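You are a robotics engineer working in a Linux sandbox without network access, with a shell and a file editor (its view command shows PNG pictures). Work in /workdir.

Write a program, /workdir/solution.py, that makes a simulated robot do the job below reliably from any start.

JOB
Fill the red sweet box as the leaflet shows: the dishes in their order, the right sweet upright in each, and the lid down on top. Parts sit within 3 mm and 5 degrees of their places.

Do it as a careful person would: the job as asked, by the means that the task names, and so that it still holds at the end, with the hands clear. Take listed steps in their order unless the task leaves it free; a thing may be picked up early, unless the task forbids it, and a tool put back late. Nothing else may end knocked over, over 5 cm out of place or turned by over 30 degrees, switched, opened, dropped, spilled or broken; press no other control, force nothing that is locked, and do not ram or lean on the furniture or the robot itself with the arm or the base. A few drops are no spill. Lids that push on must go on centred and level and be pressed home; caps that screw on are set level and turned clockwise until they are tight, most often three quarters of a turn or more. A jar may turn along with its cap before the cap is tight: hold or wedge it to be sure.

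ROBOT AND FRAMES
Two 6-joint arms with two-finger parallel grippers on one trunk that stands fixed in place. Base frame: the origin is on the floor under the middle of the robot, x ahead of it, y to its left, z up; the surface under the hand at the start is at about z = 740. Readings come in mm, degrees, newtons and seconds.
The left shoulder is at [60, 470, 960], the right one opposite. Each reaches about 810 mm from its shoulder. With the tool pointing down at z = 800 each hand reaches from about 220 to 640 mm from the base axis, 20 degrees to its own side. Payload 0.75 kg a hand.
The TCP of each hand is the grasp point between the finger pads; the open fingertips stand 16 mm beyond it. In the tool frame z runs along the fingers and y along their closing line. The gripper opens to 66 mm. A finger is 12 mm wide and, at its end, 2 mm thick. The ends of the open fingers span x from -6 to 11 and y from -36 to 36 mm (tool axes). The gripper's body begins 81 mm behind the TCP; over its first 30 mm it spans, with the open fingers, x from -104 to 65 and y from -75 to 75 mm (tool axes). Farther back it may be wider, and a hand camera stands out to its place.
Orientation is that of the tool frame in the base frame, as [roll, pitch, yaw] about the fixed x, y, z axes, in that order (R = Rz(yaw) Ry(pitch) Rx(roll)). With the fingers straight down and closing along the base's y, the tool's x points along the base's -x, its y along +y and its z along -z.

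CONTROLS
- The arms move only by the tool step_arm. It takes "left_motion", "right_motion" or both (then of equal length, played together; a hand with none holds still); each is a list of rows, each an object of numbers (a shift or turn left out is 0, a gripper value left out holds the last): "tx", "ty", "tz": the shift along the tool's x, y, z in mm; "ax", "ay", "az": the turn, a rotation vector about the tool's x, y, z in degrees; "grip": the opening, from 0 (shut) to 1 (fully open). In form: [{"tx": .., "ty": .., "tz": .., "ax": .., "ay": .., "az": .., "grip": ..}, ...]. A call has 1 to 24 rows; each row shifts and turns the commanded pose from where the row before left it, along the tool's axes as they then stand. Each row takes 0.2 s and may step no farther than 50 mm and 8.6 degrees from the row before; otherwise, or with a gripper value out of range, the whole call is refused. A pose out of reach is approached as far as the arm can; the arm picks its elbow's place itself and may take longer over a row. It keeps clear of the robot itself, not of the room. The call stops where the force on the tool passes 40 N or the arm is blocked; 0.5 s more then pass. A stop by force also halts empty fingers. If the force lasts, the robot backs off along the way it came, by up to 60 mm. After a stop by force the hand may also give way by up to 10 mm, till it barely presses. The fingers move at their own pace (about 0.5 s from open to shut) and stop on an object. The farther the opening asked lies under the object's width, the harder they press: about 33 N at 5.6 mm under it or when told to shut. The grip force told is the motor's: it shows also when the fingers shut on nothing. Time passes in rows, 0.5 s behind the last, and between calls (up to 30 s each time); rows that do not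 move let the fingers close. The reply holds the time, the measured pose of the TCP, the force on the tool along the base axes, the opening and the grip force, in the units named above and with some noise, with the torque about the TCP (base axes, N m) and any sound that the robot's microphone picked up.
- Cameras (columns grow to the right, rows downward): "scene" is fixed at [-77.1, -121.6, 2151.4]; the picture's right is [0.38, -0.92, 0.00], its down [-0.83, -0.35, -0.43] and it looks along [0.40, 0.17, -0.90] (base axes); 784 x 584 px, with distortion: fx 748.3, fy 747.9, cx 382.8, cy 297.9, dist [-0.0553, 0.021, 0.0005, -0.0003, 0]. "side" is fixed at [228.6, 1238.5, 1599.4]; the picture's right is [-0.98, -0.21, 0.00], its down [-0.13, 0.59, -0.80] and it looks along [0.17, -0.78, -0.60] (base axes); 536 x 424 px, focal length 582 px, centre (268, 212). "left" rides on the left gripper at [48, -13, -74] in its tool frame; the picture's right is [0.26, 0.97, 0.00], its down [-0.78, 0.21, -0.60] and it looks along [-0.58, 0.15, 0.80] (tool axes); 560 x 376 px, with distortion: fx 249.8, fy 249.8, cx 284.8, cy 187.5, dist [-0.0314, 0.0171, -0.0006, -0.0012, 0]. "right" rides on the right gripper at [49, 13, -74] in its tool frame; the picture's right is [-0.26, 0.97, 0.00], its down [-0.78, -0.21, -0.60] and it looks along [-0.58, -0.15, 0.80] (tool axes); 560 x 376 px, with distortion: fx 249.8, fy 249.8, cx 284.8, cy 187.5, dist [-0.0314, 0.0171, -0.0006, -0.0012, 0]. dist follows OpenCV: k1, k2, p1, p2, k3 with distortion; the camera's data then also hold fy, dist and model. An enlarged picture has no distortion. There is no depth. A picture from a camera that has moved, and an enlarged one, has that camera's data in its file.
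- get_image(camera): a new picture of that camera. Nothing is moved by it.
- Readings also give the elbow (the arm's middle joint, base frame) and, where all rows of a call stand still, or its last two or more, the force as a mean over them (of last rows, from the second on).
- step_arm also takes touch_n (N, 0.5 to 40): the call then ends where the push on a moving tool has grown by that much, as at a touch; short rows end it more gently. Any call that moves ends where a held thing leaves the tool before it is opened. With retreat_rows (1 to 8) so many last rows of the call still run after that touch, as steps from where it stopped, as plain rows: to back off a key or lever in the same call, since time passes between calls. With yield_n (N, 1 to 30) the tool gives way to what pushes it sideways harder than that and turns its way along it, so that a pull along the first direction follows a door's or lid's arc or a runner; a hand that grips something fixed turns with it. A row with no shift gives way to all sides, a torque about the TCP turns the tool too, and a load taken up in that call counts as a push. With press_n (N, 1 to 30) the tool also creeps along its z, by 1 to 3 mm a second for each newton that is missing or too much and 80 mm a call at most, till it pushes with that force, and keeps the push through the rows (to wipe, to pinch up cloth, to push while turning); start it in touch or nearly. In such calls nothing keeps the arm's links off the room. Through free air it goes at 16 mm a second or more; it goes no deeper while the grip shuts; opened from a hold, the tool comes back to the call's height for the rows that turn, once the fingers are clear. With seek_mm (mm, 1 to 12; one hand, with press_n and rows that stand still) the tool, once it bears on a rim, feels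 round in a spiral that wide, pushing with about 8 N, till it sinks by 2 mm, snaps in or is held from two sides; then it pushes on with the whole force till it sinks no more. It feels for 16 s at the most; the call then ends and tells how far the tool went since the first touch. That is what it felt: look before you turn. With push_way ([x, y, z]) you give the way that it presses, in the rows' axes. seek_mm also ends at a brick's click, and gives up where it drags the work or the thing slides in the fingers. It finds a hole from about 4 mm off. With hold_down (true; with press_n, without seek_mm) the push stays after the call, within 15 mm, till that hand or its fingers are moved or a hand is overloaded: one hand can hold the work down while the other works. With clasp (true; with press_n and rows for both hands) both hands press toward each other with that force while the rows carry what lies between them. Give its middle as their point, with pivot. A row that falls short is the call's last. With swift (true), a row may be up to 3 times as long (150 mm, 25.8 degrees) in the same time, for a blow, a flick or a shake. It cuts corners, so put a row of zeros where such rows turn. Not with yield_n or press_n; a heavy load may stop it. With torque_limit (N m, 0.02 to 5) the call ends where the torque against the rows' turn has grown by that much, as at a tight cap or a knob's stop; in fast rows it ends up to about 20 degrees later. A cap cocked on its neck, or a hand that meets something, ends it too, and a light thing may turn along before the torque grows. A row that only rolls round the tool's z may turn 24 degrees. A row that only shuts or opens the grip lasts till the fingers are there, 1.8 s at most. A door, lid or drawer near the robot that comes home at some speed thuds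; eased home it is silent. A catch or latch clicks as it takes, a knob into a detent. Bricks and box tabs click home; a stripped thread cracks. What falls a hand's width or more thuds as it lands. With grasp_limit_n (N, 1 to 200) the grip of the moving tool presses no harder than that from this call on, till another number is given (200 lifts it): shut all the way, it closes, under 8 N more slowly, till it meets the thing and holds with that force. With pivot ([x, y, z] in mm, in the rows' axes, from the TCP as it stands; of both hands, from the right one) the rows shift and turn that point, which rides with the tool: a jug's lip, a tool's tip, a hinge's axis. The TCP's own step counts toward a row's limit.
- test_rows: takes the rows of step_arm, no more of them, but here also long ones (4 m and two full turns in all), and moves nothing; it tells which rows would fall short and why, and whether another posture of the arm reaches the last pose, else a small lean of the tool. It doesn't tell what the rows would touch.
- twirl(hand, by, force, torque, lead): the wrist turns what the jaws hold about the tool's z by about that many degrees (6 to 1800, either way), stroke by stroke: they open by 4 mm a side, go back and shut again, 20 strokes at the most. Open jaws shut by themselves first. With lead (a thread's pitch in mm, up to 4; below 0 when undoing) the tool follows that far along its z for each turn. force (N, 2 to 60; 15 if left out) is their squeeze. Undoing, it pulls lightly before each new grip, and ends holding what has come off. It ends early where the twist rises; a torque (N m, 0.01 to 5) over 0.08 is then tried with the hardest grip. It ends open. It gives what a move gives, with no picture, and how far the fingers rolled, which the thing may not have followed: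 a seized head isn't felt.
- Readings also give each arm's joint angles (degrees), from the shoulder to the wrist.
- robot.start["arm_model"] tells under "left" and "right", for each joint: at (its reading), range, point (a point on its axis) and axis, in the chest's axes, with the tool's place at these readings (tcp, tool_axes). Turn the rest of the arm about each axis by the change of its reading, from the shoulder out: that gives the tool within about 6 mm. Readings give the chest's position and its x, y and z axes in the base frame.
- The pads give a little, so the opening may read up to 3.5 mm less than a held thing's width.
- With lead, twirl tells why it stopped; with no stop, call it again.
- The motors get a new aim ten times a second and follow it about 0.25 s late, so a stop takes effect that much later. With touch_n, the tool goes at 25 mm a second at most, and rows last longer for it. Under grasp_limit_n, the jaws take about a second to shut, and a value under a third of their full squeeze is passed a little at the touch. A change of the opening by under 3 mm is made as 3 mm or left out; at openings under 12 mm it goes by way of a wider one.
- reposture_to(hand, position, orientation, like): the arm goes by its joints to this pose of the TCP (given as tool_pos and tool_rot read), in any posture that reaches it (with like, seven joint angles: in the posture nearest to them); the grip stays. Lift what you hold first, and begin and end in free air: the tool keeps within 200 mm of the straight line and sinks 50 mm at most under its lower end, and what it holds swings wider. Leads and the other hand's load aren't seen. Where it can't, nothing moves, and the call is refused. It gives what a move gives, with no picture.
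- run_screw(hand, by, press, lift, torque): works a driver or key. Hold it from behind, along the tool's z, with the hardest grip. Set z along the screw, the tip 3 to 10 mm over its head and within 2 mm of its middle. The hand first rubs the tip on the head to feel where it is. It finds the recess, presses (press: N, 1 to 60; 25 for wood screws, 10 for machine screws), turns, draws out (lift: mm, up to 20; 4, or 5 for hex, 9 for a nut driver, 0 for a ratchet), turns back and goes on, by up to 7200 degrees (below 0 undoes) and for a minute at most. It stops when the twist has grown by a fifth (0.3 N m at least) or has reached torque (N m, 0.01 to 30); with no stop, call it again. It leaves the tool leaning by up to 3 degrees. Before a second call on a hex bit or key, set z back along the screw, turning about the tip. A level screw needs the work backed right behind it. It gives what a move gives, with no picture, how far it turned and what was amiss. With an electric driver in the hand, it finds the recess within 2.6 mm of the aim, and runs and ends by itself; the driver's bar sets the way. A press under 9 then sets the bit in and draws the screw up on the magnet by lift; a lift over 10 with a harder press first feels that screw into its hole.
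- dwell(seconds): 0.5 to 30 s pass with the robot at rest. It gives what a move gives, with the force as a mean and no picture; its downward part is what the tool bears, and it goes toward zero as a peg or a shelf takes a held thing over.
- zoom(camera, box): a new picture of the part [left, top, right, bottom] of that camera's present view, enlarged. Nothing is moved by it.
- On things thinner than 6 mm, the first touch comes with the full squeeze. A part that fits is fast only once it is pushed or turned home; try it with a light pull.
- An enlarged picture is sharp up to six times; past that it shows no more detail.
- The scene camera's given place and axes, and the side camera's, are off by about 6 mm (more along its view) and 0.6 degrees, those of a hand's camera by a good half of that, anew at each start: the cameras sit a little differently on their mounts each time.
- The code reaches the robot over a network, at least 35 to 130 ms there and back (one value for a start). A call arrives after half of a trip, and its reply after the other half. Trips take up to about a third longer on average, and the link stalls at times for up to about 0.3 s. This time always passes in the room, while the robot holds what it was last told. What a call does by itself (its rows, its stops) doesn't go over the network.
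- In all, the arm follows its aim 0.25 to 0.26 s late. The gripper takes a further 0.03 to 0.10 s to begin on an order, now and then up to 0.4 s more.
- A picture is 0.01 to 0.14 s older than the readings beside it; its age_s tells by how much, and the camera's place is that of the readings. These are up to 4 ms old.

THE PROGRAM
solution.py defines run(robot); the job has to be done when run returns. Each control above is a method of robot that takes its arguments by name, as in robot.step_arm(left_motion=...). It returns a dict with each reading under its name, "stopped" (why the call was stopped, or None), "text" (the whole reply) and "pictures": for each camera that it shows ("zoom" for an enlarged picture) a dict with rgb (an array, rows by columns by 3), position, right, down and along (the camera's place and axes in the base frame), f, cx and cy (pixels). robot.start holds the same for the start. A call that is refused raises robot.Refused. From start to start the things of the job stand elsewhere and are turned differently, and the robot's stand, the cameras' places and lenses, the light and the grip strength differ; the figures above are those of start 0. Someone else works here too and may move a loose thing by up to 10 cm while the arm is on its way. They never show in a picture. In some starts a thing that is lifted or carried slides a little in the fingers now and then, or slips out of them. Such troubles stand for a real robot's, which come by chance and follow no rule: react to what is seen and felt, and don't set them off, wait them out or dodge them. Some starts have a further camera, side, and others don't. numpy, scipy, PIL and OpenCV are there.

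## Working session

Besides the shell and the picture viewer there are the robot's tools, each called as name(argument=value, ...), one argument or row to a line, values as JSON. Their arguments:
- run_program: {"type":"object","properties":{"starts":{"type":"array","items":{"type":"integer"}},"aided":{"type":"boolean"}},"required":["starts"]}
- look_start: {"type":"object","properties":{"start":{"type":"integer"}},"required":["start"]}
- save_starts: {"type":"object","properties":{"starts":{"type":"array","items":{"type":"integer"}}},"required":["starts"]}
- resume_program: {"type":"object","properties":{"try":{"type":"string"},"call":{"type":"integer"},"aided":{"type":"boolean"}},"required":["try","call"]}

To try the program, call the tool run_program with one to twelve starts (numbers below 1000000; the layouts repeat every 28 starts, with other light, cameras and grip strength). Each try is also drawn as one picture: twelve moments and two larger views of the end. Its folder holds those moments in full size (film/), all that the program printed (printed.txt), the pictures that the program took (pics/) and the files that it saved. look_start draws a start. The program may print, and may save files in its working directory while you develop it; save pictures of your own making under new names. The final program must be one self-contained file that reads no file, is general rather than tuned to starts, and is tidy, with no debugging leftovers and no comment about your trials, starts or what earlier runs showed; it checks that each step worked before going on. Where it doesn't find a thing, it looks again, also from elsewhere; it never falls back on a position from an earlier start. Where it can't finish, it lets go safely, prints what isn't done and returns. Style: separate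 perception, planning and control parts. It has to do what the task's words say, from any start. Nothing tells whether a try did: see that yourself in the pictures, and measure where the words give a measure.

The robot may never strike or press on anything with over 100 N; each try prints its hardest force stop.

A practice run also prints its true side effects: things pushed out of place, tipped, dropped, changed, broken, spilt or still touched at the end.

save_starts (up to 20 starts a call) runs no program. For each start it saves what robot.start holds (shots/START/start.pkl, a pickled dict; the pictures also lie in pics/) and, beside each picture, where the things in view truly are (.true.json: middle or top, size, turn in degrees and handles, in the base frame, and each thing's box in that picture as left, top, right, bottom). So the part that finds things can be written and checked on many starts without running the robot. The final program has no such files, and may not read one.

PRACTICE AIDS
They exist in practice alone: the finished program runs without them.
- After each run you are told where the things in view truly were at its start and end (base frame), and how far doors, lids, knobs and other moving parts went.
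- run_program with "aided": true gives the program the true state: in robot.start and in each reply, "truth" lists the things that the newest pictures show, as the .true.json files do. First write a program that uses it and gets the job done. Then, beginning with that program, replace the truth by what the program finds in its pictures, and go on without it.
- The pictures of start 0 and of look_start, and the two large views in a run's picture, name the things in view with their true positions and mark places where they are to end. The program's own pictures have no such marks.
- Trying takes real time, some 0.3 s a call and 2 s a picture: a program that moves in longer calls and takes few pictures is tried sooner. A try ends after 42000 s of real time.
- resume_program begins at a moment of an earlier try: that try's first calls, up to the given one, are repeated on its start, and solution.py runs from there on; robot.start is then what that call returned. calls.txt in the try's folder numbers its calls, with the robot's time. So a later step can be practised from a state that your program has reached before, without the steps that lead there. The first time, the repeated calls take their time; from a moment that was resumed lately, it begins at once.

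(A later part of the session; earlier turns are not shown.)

```bash
cd /workdir && cat dev/t61.py && cat src/d_vision.py
```

```text
from lib import *
import os
R=collections.defaultdict(list); seen=set()
for r in sorted(glob.glob('/workdir/runs/0[12]*'))[::-1]:
    run=os.path.basename(r); st=run.split('start')[1]
    if run<'015' or st in seen or not os.path.exists(r+'/p017.pkl') or run[:3]=='021': continue
    seen.add(st); run=run+'/../'+run
    W=shot_of(run,17).world; T=shot_of(run,17).meta['truth']; S=[shot_of(run,n) for n in range(2,17)]
    for k in STEPS[:-1]:
        if k not in W.things or k not in T: print(st,k,'missing'); continue
        p=W.place(k); e=p[:2,3]-T[k]['centre'][:2]
        if norm(e)>35: print(st,k,'wrong',e); continue
        for s,(x0,x1,y0,y1) in zip(S,patches(3,5)):
            if x0<p[0,3]<x1 and y0<p[1,3]<y1:
                s.world=W; g=SWEETS if k in SWEETS else FANS if k in FANS else (k,); pl=W.place(k,s.camera)
                L=dict(zip(g,s.likeness(g,pl))); own=L.pop(k); o=max(L,key=L.get,default=None)
                f=Fit(s.view,s.edges(k,pl,s.blockers(s.places())),pl,np.diag((1.5,1.5,2,.5,.5,2)),SHAPES[k].roughness)
                R[k].append((own,own/max(L.get(o,0),.01),f.score,o,st)); break
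for k,v in R.items():
    a=np.array([x[:3] for x in v]); w=min(v,key=lambda x:x[1]); print(f"{k:9}",len(v),'own',np.percentile(a[:,0],(0,10,50)),'ratio',np.percentile(a[:,1],(0,10)).round(1),w[3:],'score',np.percentile(a[:,2],(0,10,50)))


# ======================================================================================
# Perception: fitting shapes to the edges in one picture
# ======================================================================================

EDGE_DIRECTIONS = 12
CLEAR_STEP = 0.11  # the relative change of colour over a slack that counts as half an edge


def hidden(eye, points, faces):
    """Which points lie behind one of the triangles, seen from the eye."""
    if not len(faces) or not len(points):
        return np.zeros(len(points), bool)
    a, b, c = (faces - eye).transpose(1, 0, 2)
    rays = points - eye
    volume = np.einsum("ij,ij->i", a, np.cross(b, c))
    u, v, w = (rays @ (np.cross(p, q) * np.sign(volume)[:, None]).T
               for p, q in ((a, b), (b, c), (c, a)))
    behind = (u + v + w) * (1 - 0.6 / norm(rays, axis=1))[:, None] > np.abs(volume)
    return ((u >= 0) & (v >= 0) & (w >= 0) & behind).any(1)


def closeness(slack):
    """A table that turns quarter pixels from an edge into a score from 1 to 0."""
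    return np.float32(np.exp(-0.5 * (np.arange(256) / 4 / slack) ** 2).round(6))


class View:
    """A picture without distortion. Points are given in its camera's frame."""

    def __init__(self, picture):
        self.rgb, self.f = picture["rgb"], picture["f"]
        self.centre = np.array([picture["cx"], picture["cy"]])
        self.size = np.array(self.rgb.shape[1::-1])
        self.lens = np.array([[self.f, 0, self.centre[0]], [0, self.f, self.centre[1]], [0, 0, 1]])
        if picture.get("dist") is not None:
            real = self.lens.copy()
            real[1, 1] = picture["fy"]
            self.rgb = cv2.remap(
                self.rgb, *cv2.initUndistortRectifyMap(real, np.array(picture["dist"]), None,
                                                       self.lens, self.size, cv2.CV_32FC1),
                cv2.INTER_CUBIC, borderMode=cv2.BORDER_REPLICATE)
        axes = np.c_[picture["right"], picture["down"], picture["along"]]
        self.told_pose = pose(picture["position"], Rotation.from_matrix(axes).as_matrix())
        self.smooth = cv2.GaussianBlur(self.rgb.astype(np.float32), (0, 0), 0.6) + 25

    @property
    def log(self):
        return cv2.log(self.smooth)

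    def pixels(self, points):
        return points[..., :2] / np.maximum(points[..., 2:], 1) * self.f + self.centre

    def shows(self, points, margin=4):
        pixels = self.pixels(points)
        return (points[..., 2] > 20) & ((pixels > margin) & (pixels < self.size - 1 - margin)).all(-1)

    def values_at(self, image, points):
        columns, rows = np.clip(self.pixels(points).round(), 0, self.size - 1).astype(int).T
        return image[rows, columns]

    def directions(self, edges):
        """The class of each edge piece's normal in the picture."""
        run = np.diff(self.pixels(edges.ends), axis=1)[:, 0]
        share = np.arctan2(run[:, 1], run[:, 0]) / np.pi + 0.5
        return np.round(share * EDGE_DIRECTIONS).astype(int) % EDGE_DIRECTIONS

    def edge_distance(self):
        """For each class of direction, how many quarter pixels each pixel is from such an edge."""
        smooth = cv2.GaussianBlur(self.log, (0, 0), 0.7)
        gx, gy = cv2.Sobel(smooth, -1, 1, 0), cv2.Sobel(smooth, -1, 0, 1)
        xx, yy, xy = (gx * gx).sum(2), (gy * gy).sum(2), (gx * gy).sum(2)
        angle, strength = 0.5 * np.arctan2(2 * xy, xx - yy), np.sqrt(xx + yy) * 250
        edges = cv2.Canny((strength * np.cos(angle)).astype(np.int16),
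                          (strength * np.sin(angle)).astype(np.int16), 60, 130, L2gradient=True) > 0
        step = np.pi / EDGE_DIRECTIONS
        blank = [~edges | (np.abs(wrap(angle - k * step, np.pi)) > 1.1 * step)
                 for k in range(EDGE_DIRECTIONS)]
        return np.stack([cv2.convertScaleAbs(cv2.distanceTransform(np.uint8(b), cv2.DIST_L2, 3), alpha=4)
                         for b in blank])

    def steps_across(self, edges, reach, slack):
        """Looks so many slacks (of so many pixels) across each piece: gives its normal, and the
        offsets and weights of the clearest steps in colour."""
        a, b = self.pixels(edges.ends).transpose(1, 0, 2)
        normal = unit(b - a)[:, ::-1] * (-1, 1)
        across, along = np.arange(-reach - 1, reach + 1.01, 0.5), np.linspace(0.08, 0.92, 9)
        grid = (a[:, None, None] + along[:, None, None] * (b - a)[:, None, None]
                + across[:, None] * normal[:, None, None] * slack)
        colours = cv2.remap(self.smooth, grid.astype(np.float32).reshape(len(a), -1, 2), None,
                            cv2.INTER_LINEAR, borderMode=cv2.BORDER_REPLICATE)
        profile = colours.reshape(*grid.shape[:3], 3).mean(1)
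        steps = profile[:, 2:] - profile[:, :-2]
        slope, contrast = norm(steps, axis=2), norm(steps / profile[:, 1:-1], axis=2)[:, 1:-1]
        before, here, after = slope[:, :-2], slope[:, 1:-1], slope[:, 2:]
        offsets = across[2:-2] + np.clip(0.25 * (before - after) / np.minimum(before - 2 * here + after, -1e-9), -1, 1)
        weights = ((here > before) & (here >= after)) / (1 + (CLEAR_STEP / (contrast + 1e-6)) ** 2)
        weights *= 1 - np.maximum(-np.sign(steps[:, 1:-1, 0]) * edges.signs[:, None], 0)
        best = np.arange(len(a))[:, None], np.argsort(-weights, axis=1)[:, :2 + int(reach / 2)]
        return normal, offsets[best], weights[best]

    def colours_within(self, points):
        mask = np.zeros(self.rgb.shape[:2], np.uint8)
        cv2.fillConvexPoly(mask, cv2.convexHull(self.pixels(points).round().astype(np.int32)), 1)
        return np.log(self.smooth[mask > 0])


def visible_edges(view, shape, place, blockers=()):
    """The shape's edge pieces that the picture should show, with the shape at this place in
    the camera's frame and these triangles in the way."""
    edges = shape.edges(inverse(place)[:3, 3])
    points = apply(place, edges.middles)
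    keep = view.shows(points)
    for faces in (apply(place, shape.faces), *blockers):
        keep[keep] = ~hidden(np.zeros(3), points[keep], faces)
    return edges[keep]


def pixel_spread(view, edges, place, spread):
    """How many pixels the edges may be off, if the place is unsure by these twists (columns)."""
    points = edges.middles[::max(1, len(edges) // 20)]
    there = view.pixels(apply(place, points))
    moved = [view.pixels(apply(twisted(place, twist), points)) - there for twist in spread.T]
    return np.sqrt(np.square(moved).sum((0, 2)).mean())


def search_place(view, edges, place, spread, patch=None, seed=0, crowd=700, rounds=9):
    """The place, within some multiples of the spread, where the edges match best. A patch gives
    points on the thing's surface, and a map of the picture that tells where they may lie."""
    random = np.random.default_rng(seed)
    edges = edges[::1 + len(edges) // 160]
    classes = view.directions(edges.moved(place))
    arms = np.float32(np.vstack([edges.middles, patch[0]] if patch else [edges.middles]) @ place[:3, :3].T)
    trials = np.r_[np.zeros((1, spread.shape[1])), random.normal(size=(4 * crowd, spread.shape[1]))]
    on_edge, within = np.s_[:, :len(edges)], np.s_[:, len(edges):]
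    for _ in range(rounds):
        twists = trials @ spread.T
        pixels = view.pixels(arms @ np.float32(turn(twists[:, 3:]).transpose(0, 2, 1))
                             + np.float32(place[:3, 3] + twists[:, None, :3]))
        slack = np.clip(np.sqrt(pixels[:200].var(0).sum(1).mean()) / 4, 1.2, 10)
        columns, rows = np.clip(pixels + 0.5, 0, view.size - 1).astype(int).transpose(2, 0, 1)
        distances = view.edge_distance[classes, rows[on_edge], columns[on_edge]]
        scores = closeness(slack)[distances].mean(1) - 0.002 * (trials ** 2).sum(1)
        if patch:
            scores += patch[1][rows[within], columns[within]].mean(1)
        elite = trials[np.argsort(-scores)[:40]]
        parent, one, other = random.integers(0, len(elite), (3, crowd))
        steps = (elite[one] - elite[other]) * random.uniform(0.1, 0.7, (crowd, 1))
        trials = np.r_[elite, elite[parent // random.integers(1, 4, crowd)] + steps]
    return twisted(place, spread @ trials[0])


def match_steps(slopes, offsets, weights, states, widths):
    """Draws each state to where its pieces lie on steps; gives the states, and for each
    piece its miss and how well it matches."""
    squares = np.einsum("ni,nj->nij", slopes, slopes).reshape(len(slopes), -1)
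    size = slopes.shape[1]
    for width in (*widths, None):
        misses = offsets - (states @ slopes.T).astype(np.float32)[..., None]
        matches = weights / (1 + (misses / (width or widths[-1])) ** 2) ** 2
        best = matches.argmax(2)[..., None]
        misses, matches = (np.take_along_axis(values, best, 2)[..., 0] for values in (misses, matches))
        if width:
            pull = matches * 2 / width ** 2
            states = states + np.linalg.solve((pull @ squares).reshape(-1, size, size) + np.eye(size),
                                              ((pull * misses) @ slopes - states)[..., None])[..., 0]
    return states, misses, matches


class Fit:
    """A shape's place refined on the picture's edges, from many starts within the spread.
    Its score is the share of the pieces that lie on an edge; slopes and misses are the weighted
    equations for a further twist; rivals are the twists to places that match nearly as well."""

    STARTS = np.random.default_rng(0).normal(size=(150, 6)) * np.linspace(0, 1.3, 150)[:, None]

    def __init__(self, view, edges, place, spread, roughness=Shape.roughness):
        self.view, self.edges, self.place = view, edges, place
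        self.slack = max(1.0, roughness * view.f / np.median(apply(place, edges.middles)[:, 2]))
        doubt = pixel_spread(view, edges, place, spread) / self.slack
        if doubt > 9:
            self.place = place = search_place(view, edges, place, spread)
            firmness = np.linalg.inv(spread @ spread.T + 1e-4 * np.eye(6)) + np.eye(6) / 4
            spread, doubt = square_root(np.linalg.inv(firmness)), 5
        slopes, offsets, weights = self.look(3 + 1.7 * doubt)
        states, _, matches = match_steps(slopes @ spread, offsets, weights, self.STARTS, (3, 2.2, 1.7, 1.5, 1.5))
        merits = matches.mean(1) - 0.006 * (states ** 2).sum(1)
        state, odds = states[merits.argmax()], np.exp((merits - merits.max()) / 0.02)
        self.rivals = spread @ (states - state).T * np.sqrt(odds / odds.sum())
        self.place = twisted(place, spread @ state)
        slopes, offsets, weights = self.look(3.5)
        (state,), (misses,), (matches,) = match_steps(
            slopes @ spread, offsets + (slopes @ spread @ state)[:, None], weights, state[None], (1.5,) * 3)
        self.place = twisted(place, spread @ state)
        trust = np.sqrt(2 * matches)
        self.slopes, self.misses, self.score = slopes * trust[:, None], misses * trust, matches.mean()

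    def look(self, reach):
        """The steps across the pieces, and how far a twist moves the pieces, in slacks."""
        edges = self.edges.moved(self.place)
        normal, offsets, weights = self.view.steps_across(edges, reach, self.slack)
        points = edges.middles
        pull = np.c_[normal, -(normal * points[:, :2]).sum(1) / points[:, 2]] * self.view.f / points[:, 2:]
        slopes = np.c_[pull, np.radians(np.cross(points - self.place[:3, 3], pull))]
        return slopes / self.slack, np.float32(offsets), np.float32(weights)


def patch_near(mask, pixel, reach):
    """The pixels of the patch in a mask that is the largest for its distance from a pixel."""
    _, labels, stats, centres = cv2.connectedComponentsWithStats(np.uint8(mask))
    merits = stats[:, cv2.CC_STAT_AREA] * np.exp(-(norm(centres - pixel, axis=1) / reach) ** 2)
    return np.argwhere(mask & (labels == np.r_[0, merits[1:]].argmax()))[:, ::-1]


def match_planes(shape, planes):
    """The pose, leaning or on a side, at which the shape just touches these planes (normal and
    distance) from within, and the share of them that it touches."""
    random = np.random.default_rng(0)
    corners = np.vstack([shape.outline.corners(0.7, z) for z in (1, shape.top)])
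    normals, distances = planes[:, :3], planes[:, 3]
    rotations = Rotation.from_quat(random.normal(size=(9000, 4))).as_matrix()
    for scatter in (6, 3, 1.5, 0):
        rotations = rotations[rotations[:, 2, 2] > -0.3]
        gaps = distances - (corners @ rotations.transpose(0, 2, 1) @ normals.T).max(1)
        trust = np.ones_like(gaps)
        for width in (20, 10, 5, 3, 3):
            pulls = normals.T * trust[:, None] ** 2
            spots = np.linalg.solve(pulls @ normals, pulls @ gaps[..., None])[..., 0]
            trust = 1 / (1 + ((gaps - spots @ normals.T) / width) ** 2)
        feet = spots[:, 2] + (rotations[:, 2] @ corners.T).min(1) - TABLE_Z
        shares = trust.mean(1) * (-7 < feet) * (feet < 38)
        best = np.argsort(-shares)[:40]
        match = pose(spots[best[0]], rotations[best[0]]), shares[best[0]]
        rotations = turn(random.normal(size=(1200, 3)) * scatter) @ rotations[np.resize(best, 1200)]
    return match


def sweep_table(view, camera, shape, yaws, step, area):
    """Tries the shape all over an area (x0, x1, y0, y1) of the table. Gives the places that
    match better than their surroundings, the best first."""
    x0, x1, y0, y1 = area
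    grid = int((y1 - y0) / step) + 1, int((x1 - x0) / step) + 1
    to_camera = inverse(camera)
    scale = view.f / (camera[2, 3] - TABLE_Z)
    near = (closeness(max(1.0, 0.7 * step * scale))[distances] for distances in view.edge_distance)
    near = [n - 0.7 * cv2.blur(n, (int(30 * scale),) * 2) for n in near]
    strides = view.lens @ to_camera[:3, [1, 0]] * step
    scores = np.zeros((len(yaws), *grid[::-1]), np.float32)
    for score, yaw in zip(scores, yaws):
        typical = to_camera @ shape.standing((x0 + x1) / 2, (y0 + y1) / 2, yaw)
        edges = shape.edges(inverse(typical)[:3, 3])
        keep = np.flatnonzero(~hidden(inverse(typical)[:3, 3], edges.middles, shape.faces))
        keep = keep[np.linspace(0, len(keep) - 1, min(len(keep), 48)).astype(int)]
        classes = view.directions(edges.moved(typical))
        corners = apply(to_camera @ shape.standing(x0, y0, yaw), edges.middles) @ view.lens.T
        for i in keep:
            score += cv2.warpPerspective(near[classes[i]], np.c_[strides, corners[i]], grid,
                                         flags=cv2.INTER_NEAREST | cv2.WARP_INVERSE_MAP) / len(keep)
    best = scores.max(0)
    window = np.ones((int(min(shape.radius, 60) / step) | 1,) * 2, np.uint8)
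    peaks = np.argwhere((best == cv2.dilate(best, window)) & (best > 0.2))
    return [shape.standing(x0 + i * step, y0 + j * step, yaws[scores[:, i, j].argmax()])
            for i, j in sorted(peaks, key=lambda peak: -best[tuple(peak)])]
```

```bash
cd /workdir && cat src/f_eyes.py
```

```text
# ======================================================================================
# Perception: colours, tracking known things and finding missing ones
# ======================================================================================

# Colours as differences from the table's wood: log red/green, log blue/green, log brightness.
HUES = {"pink": (0.35, 0.25), "purple": (0.25, 0.75), "blue": (-0.6, 0.6), "green": (-0.6, -0.35),
        "yellow": (0.05, -0.9), "orange": (0.34, -0.7), "white": (-0.11, 0.2), "lid": (0.8, 0.05),
        "mooncake": (0.34, -0.62), "tea": (-0.38, -0.62), "taro": (0.24, 0.72), "foil": (1.35, 0.2),
        "sesame": (0.23, -0.47), "peach": (0.47, 0.35), "almond": (-0.06, 0.09)}
BODY_HUES = HUES | {"sesame": (0.28, -0.76)}  # between its seeds
BRIGHTNESS = {"mooncake": -0.72, "tea": -0.55, "taro": -0.42, "foil": -1.1,
              "sesame": -0.38, "peach": -0.18, "almond": 0.1}
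LEAST_COLOURED = {"lid": 0.08, "peach": 0.04}  # of things that may show little of their colour
CREAM = np.array([-0.06, 0.05])
GLARE = np.array([-0.13, 0.24])
OVEREXPOSED = 230

SEARCH_ORDER = (  # names, the turns to try, the step in mm
    (("leaflet",), np.arange(-36, 37, 1.5), 4.0), (("lid",), range(0, 60, 3), 3.0),
    (("box",), range(0, 60, 3), 3.0), (("board",), range(-27, 28), 3.0),
    (FANS, range(0, 360, 5), 2.0), (("white",), range(0, 60, 6), 2.0), (SWEETS, (0,), 1.5))
LARGE_THINGS = ("leaflet", "lid", "box", "board")
GOOD_FIT = 0.34
SURE_FIT = 0.5


def tint(log_colours):
    red, green, blue = np.moveaxis(log_colours, -1, 0)
    return np.stack([red - green, blue - green, (red + green + blue) / 3], -1)


def kinship(name, colours):
    """From 0 to 1, how near colours are to a paler or deeper shade of the thing."""
    hues, own = colours[..., :2] - CREAM, BODY_HUES[name] - CREAM
    depth = np.clip(hues @ own / (own @ own), 0.4, 1.5)
    misses = norm(hues - depth[..., None] * own, axis=-1) / (0.07 + 0.12 * depth * norm(own))
    return np.exp(-misses ** 2)


def patches(rows, columns):
    """The work area in slightly overlapping pieces."""
    xs, ys = np.linspace(*WORK_AREA[:2], rows + 1), np.linspace(*WORK_AREA[2:], columns + 1)
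    return [np.r_[x, y] + (-6, 6, -6, 6)
            for y, x in itertools.product(itertools.pairwise(ys), itertools.pairwise(xs))]


class Shot:
    """One picture, read against what is known of the world."""

    def __init__(self, world, camera, view):
        self.world, self.view = world, view
        self.camera = camera + " camera"
        self.hand = camera if camera in HANDS else None
        self.scores = {}

    def seen(self, name):
        return self.scores.get(name, 0) > GOOD_FIT

    def proves(self, name):
        return self.seen(name) and self.is_convincing(name, self.world.place(name, self.camera), self.scores[name])

    def is_convincing(self, name, place, score):
        """Edges alone may mislead, since the box's ribs and the dishes have like outlines."""
        spot = (self.world.place(self.camera) @ place)[:3, 3]
        if self.world.is_taken(name, spot):
            return False
        if self.world.is_last_resort(name, spot):
            return score > GOOD_FIT
        points = apply(place, SHAPES[name].surface)
        points = points[self.view.shows(points)]
        for faces in self.blockers(self.places() | {name: place}).values():
            points = points[~hidden(np.zeros(3), points, faces)]
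        share = kinship(name, self.colours_at(points)).sum() / max(len(points), 10)
        return score > (0.39 if name in SWEETS else SURE_FIT) and share > LEAST_COLOURED.get(name, 0.22)

    def places(self):
        """The known things that may be in the picture, in the camera's frame."""
        to_camera = inverse(self.world.place(self.camera))
        places = {name: to_camera @ self.world.place(name) for name in self.world.things}
        return {name: place for name, place in places.items()
                if self.view.shows(apply(place, SHAPES[name].faces.mean(1)), -200).any()}

    def blockers(self, places):
        faces = {name: apply(place, SHAPES[name].faces) for name, place in places.items()}
        if self.hand:
            faces[self.hand] = apply(self.world.place(self.hand, self.camera),
                                     Fingers(self.world.openings[self.hand], 1.8).faces)
        return faces

    def edges(self, name, place, blockers):
        others = [faces for other, faces in blockers.items() if other != name]
        return visible_edges(self.view, SHAPES[name], place, others)

    def spread(self, name, nudge=0.0):
        """The twists by which a thing may be off its expected place, if it was nudged that much."""
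        slopes = self.world.relation(name, self.camera)[1]
        cov = 2 * slopes @ self.world.cov @ slopes.T + np.diag(np.repeat((0.7, 0.4), 3) ** 2)
        if nudge:
            freedom = slopes[:, self.world.spans[name]] @ self.world.freedom(name) * nudge
            cov += freedom @ freedom.T
        return square_root(cov)

    def take_in(self, name, fit, coarseness=1.0, gate=np.inf):
        """Hands a fit to the filter, with the errors that all its edges have in common."""
        place, slopes = self.world.relation(name, self.camera)
        points = apply(fit.place, fit.edges.middles)
        middle, size = points.mean(0), max(norm(points.std(0)), 3.0)
        across = coarseness * np.hypot(0.15, 0.25 * norm(middle) / self.view.f)
        common = np.c_[np.diag(np.repeat((across, np.degrees(across / size)), 3)),
                       np.r_[middle * across / size, 0, 0, 0]]
        basis, rows = np.linalg.qr(fit.slopes)
        common = rows @ np.c_[carry_twist(middle, fit.place[:3, 3]) @ common, fit.rivals]
        misses = rows @ twist_between(place, fit.place) + basis.T @ fit.misses
        return self.world.update(rows @ slopes, misses, np.eye(6) + common @ common.T, gate)

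    def study_fingers(self):
        shape, place = Fingers(self.world.openings[self.hand]), self.world.place(self.hand, self.camera)
        fit = Fit(self.view, visible_edges(self.view, shape, place), place, self.spread(self.hand))
        if fit.score > SURE_FIT:
            self.take_in(self.hand, fit)
        self.scores[self.hand] = fit.score

    def joint_edges(self, anchor, names, blockers):
        """The visible edges of several things, in the frame of one of them."""
        return Edges.joined([self.edges(name, self.world.place(name, self.camera), blockers)
                             .moved(self.world.place(name, anchor)) for name in names])

    def align(self):
        """Finds the camera's place from all things at once, where it is still unsure."""
        places = self.places()
        blockers = self.blockers(places)
        counts = {name: len(self.edges(name, place, blockers)) for name, place in places.items()
                  if self.world.parents[name] not in HANDS}
        if sum(counts.values()) < 40:
            return
        anchor = max(counts, key=counts.get)
        edges, spread = self.joint_edges(anchor, counts, blockers), self.spread(anchor)
        if pixel_spread(self.view, edges, places[anchor], spread) > 10:
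            fit = Fit(self.view, edges, places[anchor], spread)
            if fit.score > GOOD_FIT:
                self.take_in(anchor, fit, coarseness=8.0)

    def track(self, name, blockers, keenly):
        """Finds a thing where it is expected, or else close by."""
        shape, place = SHAPES[name], self.world.place(name, self.camera)
        dishes = [dish for dish in self.world.children(name) if dish in DISHES and self.world.is_firm(dish)]
        edges = self.joint_edges(name, [name] + dishes, blockers)
        if len(edges) < (8 if name in SWEETS else 14):
            return
        if np.median(apply(place, edges.middles)[:, 2]) > (1.6 if self.hand else 3.0) * self.view.f:
            return
        fit = Fit(self.view, edges, place, self.spread(name), shape.roughness)
        if fit.score < SURE_FIT and (keenly or len(edges) > 0.5 * len(shape.edges(inverse(place)[:3, 3]))):
            moved = Fit(self.view, edges, place, self.spread(name, 4), shape.roughness)
            if moved.score > max(fit.score, GOOD_FIT) + 0.1:
                fit = moved
                self.world.nudge(name, 4)
        self.scores[name] = fit.score
        coarseness = 1.0 if name in DISHES + ("box", "lid") else 2.0
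        if self.seen(name) and not self.take_in(name, fit, coarseness, gate=30) and fit.score > SURE_FIT:
            self.world.nudge(name, 1.5)
            if self.hand:
                self.world.loosen(self.hand, DRIFT)
            self.take_in(name, fit, coarseness, gate=60)

    def study(self, *focus, alone=False):
        """Refines the places of the known things, and of the camera with them."""
        if self.hand and not alone:
            self.align()
        places = self.places()
        blockers = self.blockers(places)
        for name in sorted(places, key=lambda n: (n != "box", n in SWEETS, n in ("board", "leaflet"),
                                                  norm(places[n][:3, 3]) / SHAPES[n].radius)):
            if (name in focus or not alone) and self.world.parents[name] in (None, "box", self.hand):
                self.track(name, blockers, name in focus)
        return self

    def axis_merits(self, name, axes):
        """How well a sweet matches the picture with its axis along each of these directions."""
        blockers, to_camera = self.blockers(self.places()), inverse(self.world.place(self.camera))
        places = [to_camera @ pose(self.world.place(name)[:3, 3], leaning(axis)) for axis in axes]
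        merits = self.colour_merits if name in BALLS else self.edge_merits
        return np.array(list(merits(name, places, blockers)))

    def edge_merits(self, name, places, blockers):
        spread = np.diag((1.5, 1.5, 2, 1, 1, 1))
        for place in places:
            edges = self.edges(name, place, blockers)
            score = Fit(self.view, edges, place, spread, Sweet.roughness).score if len(edges) > 8 else 0.4
            yield (score - 0.4) * len(edges)

    def colour_merits(self, name, places, blockers):
        """Compares where the sweet's colour shows, in a plane across the view, with where it should."""
        plane = pose(places[0][:3, 3], leaning(unit(places[0][:3, 3])))
        points = apply(plane, np.mgrid[-50:50, -50:50, 0:1].T.reshape(-1, 3) / 2)
        shown = self.view.shows(points)
        for other, faces in blockers.items():
            if other == self.hand or other in DISHES:
                shown &= ~hidden(np.zeros(3), points, faces)
        hues = self.colours_at(points)[:, :2]
        own = norm(hues - HUES[name], axis=1) < norm(hues - CREAM, axis=1)
        signs = np.float32([own & shown, ~own & shown]).T.reshape(100, 100, 2)
        for place in places:
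            place, shares = inverse(plane) @ place, np.full((84, 84), 0.05, np.float32)
            for skin, share in SHAPES[name].zones[::1 if place[2, 2] < 0 else -1]:
                outline = cv2.convexHull(np.int32((apply(place, skin)[:, :2] * 1.97 + 42) * 16))
                cv2.fillConvexPoly(shares, outline, share, shift=4)
            odds = np.log(np.dstack([shares / 0.05, (1 - shares) / 0.95]))
            yield 0.04 * cv2.matchTemplate(signs, odds, cv2.TM_CCORR).max()

    def colours_at(self, points):
        return tint(np.log(self.view.values_at(self.view.smooth, points))) - self.wood

    def wood(self):
        """The table's colour in this picture, or else in the camera's last one that showed it."""
        spots = table_spots(8).reshape(-1, 3)
        points = apply(inverse(self.world.place(self.camera)), spots)
        bare = self.view.shows(points) & (self.world.beyond_table(spots) < -8)
        for name in self.world.things:
            bare &= self.world.beyond_outline(name, spots) > 12
        for faces in self.blockers({}).values():
            bare &= self.view.values_at(self.view.rgb, points).max(1) < OVEREXPOSED
            bare[bare] = ~hidden(np.zeros(3), points[bare], faces)
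        if bare.sum() > (400 if self.hand else 20):
            colours = tint(np.log(self.view.values_at(self.view.smooth, points[bare])))
            self.world.woods[self.camera] = np.median(colours, axis=0)
        return self.world.woods.get(self.camera, self.world.woods["scene camera"])

    def table_outline(self):
        """An octagon round the large stretches of wood, with one side along its near edge."""
        spots = table_spots(3)
        points = apply(inverse(self.world.place(self.camera)), spots.reshape(-1, 3))
        wooden = (np.abs(self.colours_at(points)) < (0.045, 0.065, 0.25)).all(1) & self.view.shows(points)
        wooden = cv2.morphologyEx(np.uint8(wooden).reshape(spots.shape[:2]), cv2.MORPH_OPEN, np.ones((5, 5)))
        _, labels, stats, _ = cv2.connectedComponentsWithStats(wooden)
        areas = np.r_[0, stats[1:, cv2.CC_STAT_AREA]]
        spots = spots[areas[labels] > 0.15 * areas.max()]
        angles = min(np.arange(150, 210, 0.5), key=lambda a: ((spots - spots.mean(0)) @ heading(a)).max())
        angles += np.arange(0, 360, 45)
        return Outline(angles, [(spots @ heading(angle)).max() for angle in angles])

    def colour_map(self, name):
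        return cv2.GaussianBlur(kinship(name, tint(self.view.log) - self.wood), (0, 0), 1.5)

    def grazing_planes(self, name, guess):
        """Planes through the camera that graze the patch of a thing's colour near a guess."""
        view, camera = self.view, self.world.place(self.camera)
        middle = apply(inverse(camera), guess[:3, 3])
        patch = patch_near(self.colour_map(name) > 0.3, view.pixels(middle), 80 * view.f / norm(middle))
        if len(patch) < 200:
            return []
        ways = np.array([heading(angle) for angle in range(0, 360, 15)])
        rays = np.c_[(patch - view.centre) / view.f, np.ones(len(patch))]
        rays = rays[(rays @ ways.T).argmax(0)]
        beside = (rays + ways * 0.01) * middle[2]
        clear = view.shows(beside) & ~hidden(np.zeros(3), beside, self.blockers({})[self.hand])
        normals = unit(np.cross(np.cross(UP, ways), rays))[clear] @ camera[:3, :3].T
        return list(np.c_[normals, normals @ camera[:3, 3]])

    def hunt(self, name, guess):
        """Looks far round a guess for a thing that may lean a little, and notes it there if that
        matches better than the place that it had."""
        world, shape, camera = self.world, SHAPES[name], self.world.place(self.camera)
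        turns = np.array((12, 12, 16)) * (name not in SWEETS) * min(1, 80 / shape.radius)
        spread = both_axes(camera[:3, :3].T) * np.r_[22, 22, 9, turns]
        colours = self.colour_map(name)
        best = GOOD_FIT + 0.3, None
        for seed in range(8):
            fit, share = self.fit_by_colour(name, inverse(camera) @ guess, spread, colours, seed)
            if fit and fit.score > max(GOOD_FIT, self.scores.get(name, 0) + 0.08) and fit.score + share > best[0]:
                if apply(camera @ fit.place, shape.surface)[:, 2].min() > TABLE_Z - 7:
                    best = fit.score + share, camera @ fit.place
        if best[1] is not None:
            world.perch(name, best[1], np.r_[3, 3, 5, turns / 4])
        return best[1] is not None

    def fit_by_colour(self, name, place, spread, colours, seed):
        """One try at finding a thing: its fit, and the share of it that has its colour."""
        shape, fingers = SHAPES[name], self.blockers({})
        for scope in (1.0, 0.25, 0.0):
            edges, points = self.edges(name, place, fingers), shape.surface
            for faces in (apply(place, shape.faces), *fingers.values()):
                points = points[~hidden(np.zeros(3), apply(place, points), faces)]
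            if min(len(edges), len(points)) < 14:
                return None, 0.0
            if scope:
                place = search_place(self.view, edges, place, spread * scope, (points, colours), seed)
        fit = Fit(self.view, edges, place, spread / 8, shape.roughness)
        return fit, self.view.values_at(colours, apply(fit.place, points)).mean()

    def likeness(self, names, place):
        """For each of these names, from 0 to 1, how well the colours at this place suit it."""
        shape = SHAPES[names[0]]
        patch = circle(10).corners(z=4) if names[0] in SWEETS else shape.outline.corners(3, shape.top)
        colours = tint(self.view.colours_within(apply(place, patch))) - self.wood
        if len(colours) < 20:
            return [0.0] * len(names)
        if names[0] in SWEETS:
            known = np.array([(*HUES[name], BRIGHTNESS[name]) for name in SWEETS])
            slack = (0.04, 0.06, 0.2) + np.abs(known) * (0.15, 0.15, 0.0)
            likeness = dict(zip(SWEETS, 1 / (1 + (((colours.mean(0) - known) / slack) ** 2).sum(1) / 6)))
            likeness["peach"] += 0.35 * likeness["almond"]  # its underside is as pale
            return [likeness[name] for name in names]
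        hues = colours[:, :2]
        glare = np.clip(hues @ GLARE / (GLARE @ GLARE), 0, 1)
        vivid = norm(hues - np.outer(glare, GLARE), axis=1) > 0.15
        if names[0] in FANS:
            votes = (hues[vivid] @ unit([HUES[name] for name in FANS]).T).argmax(1)
            return [np.sum(votes == FANS.index(name)) / max(len(votes), 0.15 * len(hues))
                    for name in names]
        if names[0] == "white":
            return [min(1.0, 1.3 * np.mean(~vivid & (glare > 0.2)))]
        if names[0] == "board":
            around = norm(self.colours_at(apply(place, shape.rim * (1.5, 1.05, 1)))[:, :2], axis=1)
            return [(np.mean(~vivid & (glare > 0.2) & (colours[:, 2] > 0.13)) * np.mean(around < 0.09)) ** 1.5]
        return [1.0]

    def is_vacant(self, name, place):
        """Whether a missing thing could lie here, with the known things where they are."""
        world, spot = self.world, place[:3, 3]
        if world.beyond_table(spot) > 30 and name not in world.elusive or world.is_mirage(name, spot):
            return False
        holders = ("board", "box") + DISHES * (name in SWEETS) + SWEETS * (name not in SWEETS)
        return all(world.beyond_outline(other, spot) > 8 for other in world.obstacles(*holders))

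    def sightings(self, names, yaws, step, area):
        """Looks for things of one kind in an area: gives merit, name and fit of each match."""
        camera = self.world.place(self.camera)
        blockers = self.blockers(self.places())
        spread = both_axes(camera[:3, :3].T) * (step, step, 2, 0.5, 0.5, 2)
        spots = sweep_table(self.view, camera, SHAPES[names[0]], list(yaws), step, area)
        spots = (spot for spot in spots if any(self.is_vacant(name, spot) for name in names))
        for spot in itertools.islice(spots, 40 if "board" in names else 12):
            for name, likeness in zip(names, self.likeness(names, inverse(camera) @ spot)):
                parent, place = self.world.resting(name, spot)
                place = inverse(camera) @ place
                edges = self.edges(name, place, blockers) if likeness > 0.3 else ()
                if len(edges) >= (10 if name in SWEETS else 30):
                    fit = Fit(self.view, edges, place, spread, SHAPES[name].roughness)
                    wary = parent and name in STEPS
                    if self.is_convincing(name, fit.place, fit.score) if wary else fit.score > GOOD_FIT:
                        yield fit.score * likeness, name, fit


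class Eyes:
    def __init__(self, robot, world):
        self.robot, self.world = robot, world
        self.lenses = {}
        for camera in ("scene",) + HANDS:
            view = View(robot.get_image(camera=camera)["pictures"][camera])
            self.lenses[camera] = view
            if camera in HANDS:
                mount = inverse(told_tool_pose(robot.start, camera)) @ view.told_pose
                world.put(camera + " camera", camera, mount, (5, 4, 7, 0.4, 0.4, 0.4))
            else:
                world.put("scene camera", None, view.told_pose, (7, 7, 14, 0.6, 0.6, 0.6))

    def shoot(self, camera, points=None):
        """A picture, enlarged round these points (base frame) if any are given."""
        if points is not None:
            lens = self.lenses[camera]
            pixels = lens.pixels(apply(inverse(self.world.place(camera + " camera")), points))
            low, high = np.clip((pixels.min(0), pixels.max(0)), 0, lens.size)
            size = lens.size * max(*((high - low) / lens.size), 1 / 6)
            if size[0] < 0.9 * lens.size[0]:
                low = np.clip((low + high - size) / 2, 0, lens.size - size)
                reply = self.robot.zoom(camera=camera, box=[int(v) for v in (*low, *(low + size))])
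                return Shot(self.world, camera, View(reply["pictures"]["zoom"]))
        return Shot(self.world, camera, View(self.robot.get_image(camera=camera)["pictures"][camera]))

    def look(self, camera, *focus):
        return self.shoot(camera).study(*focus)

    def look_closely(self, camera, name, margin=15.0):
        """Studies a picture that is enlarged round the thing."""
        shape = SHAPES[name]
        corners = np.vstack([shape.outline.corners(-margin, z) for z in (-shape.waist, shape.top)])
        return self.shoot(camera, apply(self.world.place(name), corners)).study(name)

    def look_at_fingers(self, hand):
        self.shoot(hand).study_fingers()
        tips = list(itertools.product((-14, 16), (-46, 46), (-10, 20)))
        self.shoot(hand, apply(self.world.place(hand), tips)).study_fingers()

    def discover(self, wanted, shots):
        """Adds those of the wanted things that show in the shots, each given with its area."""
        for group, yaws, step in SEARCH_ORDER:
            names = [name for name in group if name in wanted and name not in self.world.things]
            if not names:
                continue
            found = [(*sighting, shot) for shot, area in shots
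                     for sighting in shot.sightings(names, yaws, step, area)]
            for _, name, fit, shot in sorted(found, key=lambda sighting: -sighting[0]):
                place = self.world.place(shot.camera) @ fit.place
                if name not in self.world.things and shot.is_vacant(name, place):
                    self.world.settle(name, place, 25.0)
                    if name in SWEETS:
                        shot.take_in(name, fit, coarseness=6.0)
                    if not shot.study(name, alone=True).seen(name):
                        self.world.forget(name)
                    elif name in STEPS and (name in self.world.elusive or not shot.proves(name)):
                        self.world.doubted.add(name)

    def review(self, wanted, shots):
        """Drops those of the wanted things that have gone, and looks for all that are missing."""
        for shot, _ in shots:
            shot.study()
        for name in wanted:
            scores = [shot.scores[name] for shot, _ in shots if name in shot.scores]
            if scores and max(scores) < GOOD_FIT and name in self.world.children(None):
                self.world.forget(name)
        self.discover(wanted, shots)

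    def all_in_place(self):
        """Whether the scene camera shows all that stands on the table where it was."""
        shot = self.look("scene")
        doubtful = [name for name in self.world.children(None) if name == "box" or not shot.seen(name)]
        return all(self.look_closely("scene", name, 50).scores.get(name, 1) > GOOD_FIT for name in doubtful)

    def survey(self, wanted):
        """Goes over the table with the scene camera: as a whole, then enlarged piece by piece."""
        whole = self.shoot("scene")
        if not self.world.things:
            self.world.table = whole.table_outline()
        self.review([name for name in wanted if name in LARGE_THINGS], [(whole, WORK_AREA)])
        tiles = []
        for x0, x1, y0, y1 in patches(3, 5):
            corners = itertools.product((x0 - 50, x1 + 50), (y0 - 50, y1 + 50), [TABLE_Z + 15])
            tiles.append((self.shoot("scene", list(corners)), (x0, x1, y0, y1)))
        self.review([name for name in wanted if name not in LARGE_THINGS], tiles)
```

```bash
cd /workdir && cat src/e_world.py
```

```text
# ======================================================================================
# Perception: one Kalman filter over a tree of frames (arms, cameras and things)
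# ======================================================================================

DRIFT = np.array([0.7, 0.7, 0.7, 0.3, 0.3, 0.3])  # what the arm's error model leaves over
DRIFT_RANGE = 60.0                                # joint travel over which that changes
TOPPLED = 42.0                                    # the tilt from which a sweet is off its foot
ON_EDGE = 65.0                                    # the tilt from which a dish stands on a wall


class Setback(Exception):
    """A step did not work out; the job goes on from what is seen next."""


class Frames(dict):
    def __missing__(self, name):
        raise Setback(f"{name} has been lost from sight")


class Rigid:
    def __init__(self, local):
        self.local = local

    def state(self):
        return self.local, np.eye(6)

    def correct(self, change):
        self.local = twisted(self.local, change)


class Linkage:
    """An arm whose true joint angles differ from the readings with posture and load."""

    SIGMAS = np.r_[[1.6] * 6, [0.9] * 12, 0.0, 0.2, 0.5, 1.0, 1.0, 0.0]

    def __init__(self):
        self.joints = np.zeros(6)
        self.weights = np.zeros((4, 6))

    @staticmethod
    def features(joints):
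        angles = np.radians(joints)
        return np.stack([np.ones_like(angles), np.sin(angles), np.cos(angles),
                         gravity_torques(joints)], -2)

    def errors(self, joints):
        return (self.features(joints) * self.weights).sum(-2)

    def state(self):
        chain = forward(self.joints + self.errors(self.joints))
        return chain[0], np.tile(joint_slopes(*chain), 4) * self.features(self.joints).ravel()

    def correct(self, change):
        self.weights = self.weights + change.reshape(4, 6)

    @property
    def local(self):
        return self.tool_at(self.joints)

    def tool_at(self, joints):
        return forward(joints + self.errors(joints))[0]

    def joints_for(self, tool):
        joints = true = backward(tool)
        for _ in range(3):
            joints = true - self.errors(joints)
        return joints


class World:
    def __init__(self):
        self.nodes, self.parents, self.spans = Frames(), Frames(), {}
        self.table = rectangle(*WORK_AREA)
        self.woods, self.last_seen = {}, {}
        self.doubted = set()  # things that may lean, lie on their side or be mistaken
        self.elusive = set()  # things that a search of the whole table did not turn up
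        self.mirages = []     # names and spots of things that a close look did not bear out
        self.cov = np.zeros((0, 0))
        self.openings = {}
        for hand in HANDS:
            self.put(hand + " shoulder", None, pose(SHOULDER[hand]), (3, 3, 3, 0.3, 0.3, 0.3))
            self.add(hand + " arm", hand + " shoulder", Linkage(), Linkage.SIGMAS)
            self.put(hand + " wrist", hand + " arm", pose(), (2, 2, 2, 0.7, 0.7, 0.7))
            self.put(hand, hand + " wrist", pose(), DRIFT)

    @property
    def things(self):
        return [name for name in SHAPES if name in self.nodes]

    def children(self, parent):
        return [name for name in self.things if self.parents[name] == parent]

    def add(self, name, parent, node, sigmas):
        if name not in self.spans:
            self.spans[name] = slice(len(self.cov), len(self.cov) + len(sigmas))
            self.cov = np.pad(self.cov, (0, len(sigmas)))
        self.nodes[name], self.parents[name] = node, parent
        self.cov[self.spans[name]] = self.cov[:, self.spans[name]] = 0
        self.loosen(name, sigmas)

    def put(self, name, parent, local, sigmas):
        self.add(name, parent, Rigid(local), sigmas)

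    def forget(self, name):
        for child in self.children(name):
            self.forget(child)
        if name in self.nodes:
            place = self.place(name)
            if name not in self.doubted or name not in self.last_seen:
                self.last_seen[name] = shifted(SHAPES[name].standing(*place[:2, 3], yaw_of(place)), UP * 14)
            del self.nodes[name]

    def is_last_resort(self, name, spot):
        """Whether a thing was last at this spot, and has been found nowhere else."""
        return name in self.elusive & set(self.last_seen) and norm((self.last_seen[name][:3, 3] - spot)[:2]) < 10

    def is_mirage(self, name, spot):
        return not self.is_last_resort(name, spot) and any(
            other == name and norm((there - spot)[:2]) < 20 for other, there in self.mirages)

    def is_taken(self, name, spot):
        """Whether another thing of the same kind is known to be at this spot."""
        kind = SWEETS if name in SWEETS else DISHES if name in DISHES else ()
        return any(norm(self.place(other)[:3, 3] - spot) < 16 for other in self.obstacles(name, *self.doubted)
                   if other in kind)

    def whereabouts(self, name):
        return self.place(name) if name in self.nodes else self.last_seen[name]

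    def loosen(self, name, sigmas):
        self.cov[self.spans[name], self.spans[name]] += np.diag(np.square(sigmas))

    def freedom(self, name):
        """The twists (columns) by which a thing typically strays when it is nudged."""
        if self.parents[name] in HANDS:
            turns = (0, 0, 0) if name in BALLS else (0.4, 3, 0.2)
            return carry_twist(PINCH, self.nodes[name].local[:3, 3]) * (1, 0.15, 1, *turns)
        if name in SWEETS:
            return np.diag((1, 1, 0.3, 0, 0, 0) if name in BALLS else (1, 1, 0.3, 1, 1, 0))
        rocks = 1.0 if self.parents[name] else 0.0 if name in ("box", "board") else 0.2
        return np.diag(np.r_[1, 1, rocks, np.array((rocks, rocks, 1)) * 60 / SHAPES[name].radius])

    def nudge(self, name, size):
        freedom = self.freedom(name) * size
        self.cov[self.spans[name], self.spans[name]] += freedom @ freedom.T

    def pin(self, name, local, sigmas):
        """Takes in that a thing has about this pose in its parent's frame."""
        place, slopes = self.relation(name, self.parents[name])
        self.update(slopes, twist_between(place, local), np.diag(np.square(sigmas)))

    def is_firm(self, name):
        return self.cov.diagonal()[self.spans[name]].max() < 0.7

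    def read(self, readings):
        for hand in HANDS:
            joints = told_joints(readings, hand)
            kept = np.exp(-norm(joints - self.joints(hand)) / DRIFT_RANGE)
            self.nodes[hand + " arm"].joints = joints
            self.openings[hand] = readings[hand + "_opening"]
            self.nodes[hand].correct((kept - 1) * twist_between(pose(), self.nodes[hand].local))
            self.cov[self.spans[hand]] *= kept
            self.cov[:, self.spans[hand]] *= kept
            self.loosen(hand, DRIFT * np.sqrt(1 - kept ** 2))

    def frame(self, name):
        """A frame's pose in the base frame, and its twist for each unit of the state."""
        if name is None:
            return pose(), np.zeros((6, len(self.cov)))
        outer, slopes = self.frame(self.parents[name])
        local, own = self.nodes[name].state()
        place = outer @ local
        slopes = carry_twist(outer[:3, 3], place[:3, 3]) @ slopes
        slopes[:, self.spans[name]] += both_axes(outer[:3, :3]) @ own
        return place, slopes

    def relation(self, name, seen_from):
        (place, slopes), (outer, outer_slopes) = self.frame(name), self.frame(seen_from)
        slopes = slopes - carry_twist(outer[:3, 3], place[:3, 3]) @ outer_slopes
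        return inverse(outer) @ place, both_axes(outer[:3, :3].T) @ slopes

    def place(self, name, seen_from=None):
        place = pose() if name is None else self.place(self.parents[name]) @ self.nodes[name].local
        return place if seen_from is None else inverse(self.place(seen_from)) @ place

    def update(self, slopes, misses, noise, gate=np.inf):
        """Takes in a measurement, unless it is more surprising than the gate allows."""
        total = slopes @ self.cov @ slopes.T + noise
        if misses @ np.linalg.solve(total, misses) > gate:
            return False
        gain = np.linalg.solve(total, slopes @ self.cov).T
        self.cov -= gain @ total @ gain.T
        self.cov = (self.cov + self.cov.T) / 2
        for name, node in self.nodes.items():
            node.correct(gain[self.spans[name]] @ misses)
        return True

    def joints(self, hand):
        return self.nodes[hand + " arm"].joints

    def arm_parts(self, hand):
        return (self.nodes[hand + " shoulder"].local, self.nodes[hand + " arm"],
                self.nodes[hand + " wrist"].local @ self.nodes[hand].local)

    def tool_at(self, hand, joints):
        shoulder, arm, wrist = self.arm_parts(hand)
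        return shoulder @ arm.tool_at(joints) @ wrist

    def joints_for(self, hand, tool):
        """The joint readings at which the tool truly has this pose."""
        shoulder, arm, wrist = self.arm_parts(hand)
        return arm.joints_for(inverse(shoulder) @ tool @ inverse(wrist))

    def joints_within_reach(self, hand, tool):
        """The joints for this pose, or for one nearer to the shoulder if it is too far."""
        inward = unit((SHOULDER[hand] - tool[:3, 3]) * (1, 1, 0))
        for pull in range(0, 300, 2):
            joints = self.joints_for(hand, shifted(tool, inward * pull))
            if joints[2] > JOINT_LOW[2] - 6:
                break
        return joints

    def obstacles(self, *besides):
        return [name for name in self.things if name not in besides and self.parents[name] not in HANDS]

    def clearance(self, points, names):
        """How far each point is from the table, the robot and these things, up to 40 mm."""
        result = np.minimum(points[..., 2] - TABLE_Z, beyond_robot(points)).clip(max=40.0)
        for name in names:
            shape, place = SHAPES[name], self.place(name)
            near = np.hypot(points[..., 0] - place[0, 3], points[..., 1] - place[1, 3]) < shape.radius + 40
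            result[near] = np.minimum(result[near], shape.distance(apply(inverse(place), points[near])))
        return result

    def beyond_outline(self, name, points):
        """How far points are from a thing, seen from above."""
        if name not in self.nodes:
            return np.full(points.shape[:-1], np.inf)
        place = self.place(name)
        return SHAPES[name].outline.distance((points - place[:3, 3]) @ about(2, yaw_of(place)))

    def beyond_table(self, points):
        return self.table.distance(points)

    def resting(self, name, place):
        """The parent and the pose of a thing that rests at this spot."""
        shape, spot = SHAPES[name], place[:3, 3]
        standing = shape.standing(*spot[:2], yaw_of(place))
        if name != "box" and "box" in self.nodes and self.beyond_outline("box", spot) < -10:
            if name == "lid":
                return "box", shifted(standing, UP * BOX_FLANGE)
            return "box", shifted(standing, UP * (BOX_FLOOR + DISH_FLOOR * (name in SWEETS)))
        if name in SWEETS and "board" in self.nodes:
            return None, resting_sweet(shape, spot, self.place("board"))
        if name == "lid" and self.beyond_outline("board", apply(standing, shape.rim)).min() < 0:
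            return None, shifted(standing, UP * BOARD_TOP)
        return None, standing

    def settle(self, name, place, doubt):
        """Notes a thing as resting about at this place."""
        parent, rest = self.resting(name, place)
        rim = apply(rest, SHAPES[name].rim)
        gap = min([self.beyond_outline(other, rim).min() for other in self.obstacles(name)], default=99)
        height, rock = 0.15, 0.1
        if name == "leaflet" or gap < 2 and name not in ("box", "board"):
            height = rock = min(doubt, 5.0)
        sigmas = np.array([doubt, doubt, height, rock, rock, 2.0])
        if name in SWEETS:
            sigmas *= (1, 1, 0.4, name not in BALLS, name not in BALLS, 0)
        if name in SWEETS or gap < 2:
            self.doubted.add(name)
        self.put(name, parent, inverse(self.place(parent)) @ rest, sigmas)

    def hold(self, name, hand, local):
        """Notes a thing as gripped, which ends all doubt about where it is."""
        self.put(name, hand, local, (0.3,) * 6)
        self.nudge(name, 1.0)
        self.doubted.discard(name)
        self.elusive.discard(name)
        self.last_seen.pop(name, None)
        self.mirages.clear()

    def perch(self, name, place, sigmas):
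        """Notes a thing as lying just so, on whatever bears it."""
        parent = self.resting(name, place)[0]
        self.put(name, parent, inverse(self.place(parent)) @ place, sigmas)

    def note_axis(self, name, axes, merits):
        """Notes how a sweet rests, from the merits of the directions that its axis may have."""
        place, toppled = self.place(name), axes[:, 2] < np.cos(np.radians(TOPPLED))
        rise = place[2, 3] - self.resting(name, place)[1][2, 3]
        propped = any(abs(self.beyond_outline(other, place[:3, 3])) < 17 for other in self.obstacles(name))
        # A ball that is off its foot lies higher. That counts most for foil, which mirrors other colours.
        hint = np.clip(rise - (3.2 if self.parents[name] else 4.6), -2.5, 2.5)
        hint = hint if name in BALLS and rise < 9.5 and not propped else -1.5
        merits = merits + toppled * hint * (17 if name == "foil" else 2)
        if toppled[merits.argmax()] or rise > 5:
            odds = np.exp((merits - merits.max()) / 2) * (axes @ axes[merits.argmax()] > 0.8)
            self.perch(name, pose(place[:3, 3], leaning(unit(odds @ axes))), (2, 2, 2, 0, 0, 0))
        else:
            self.settle(name, place, 2.0)
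```

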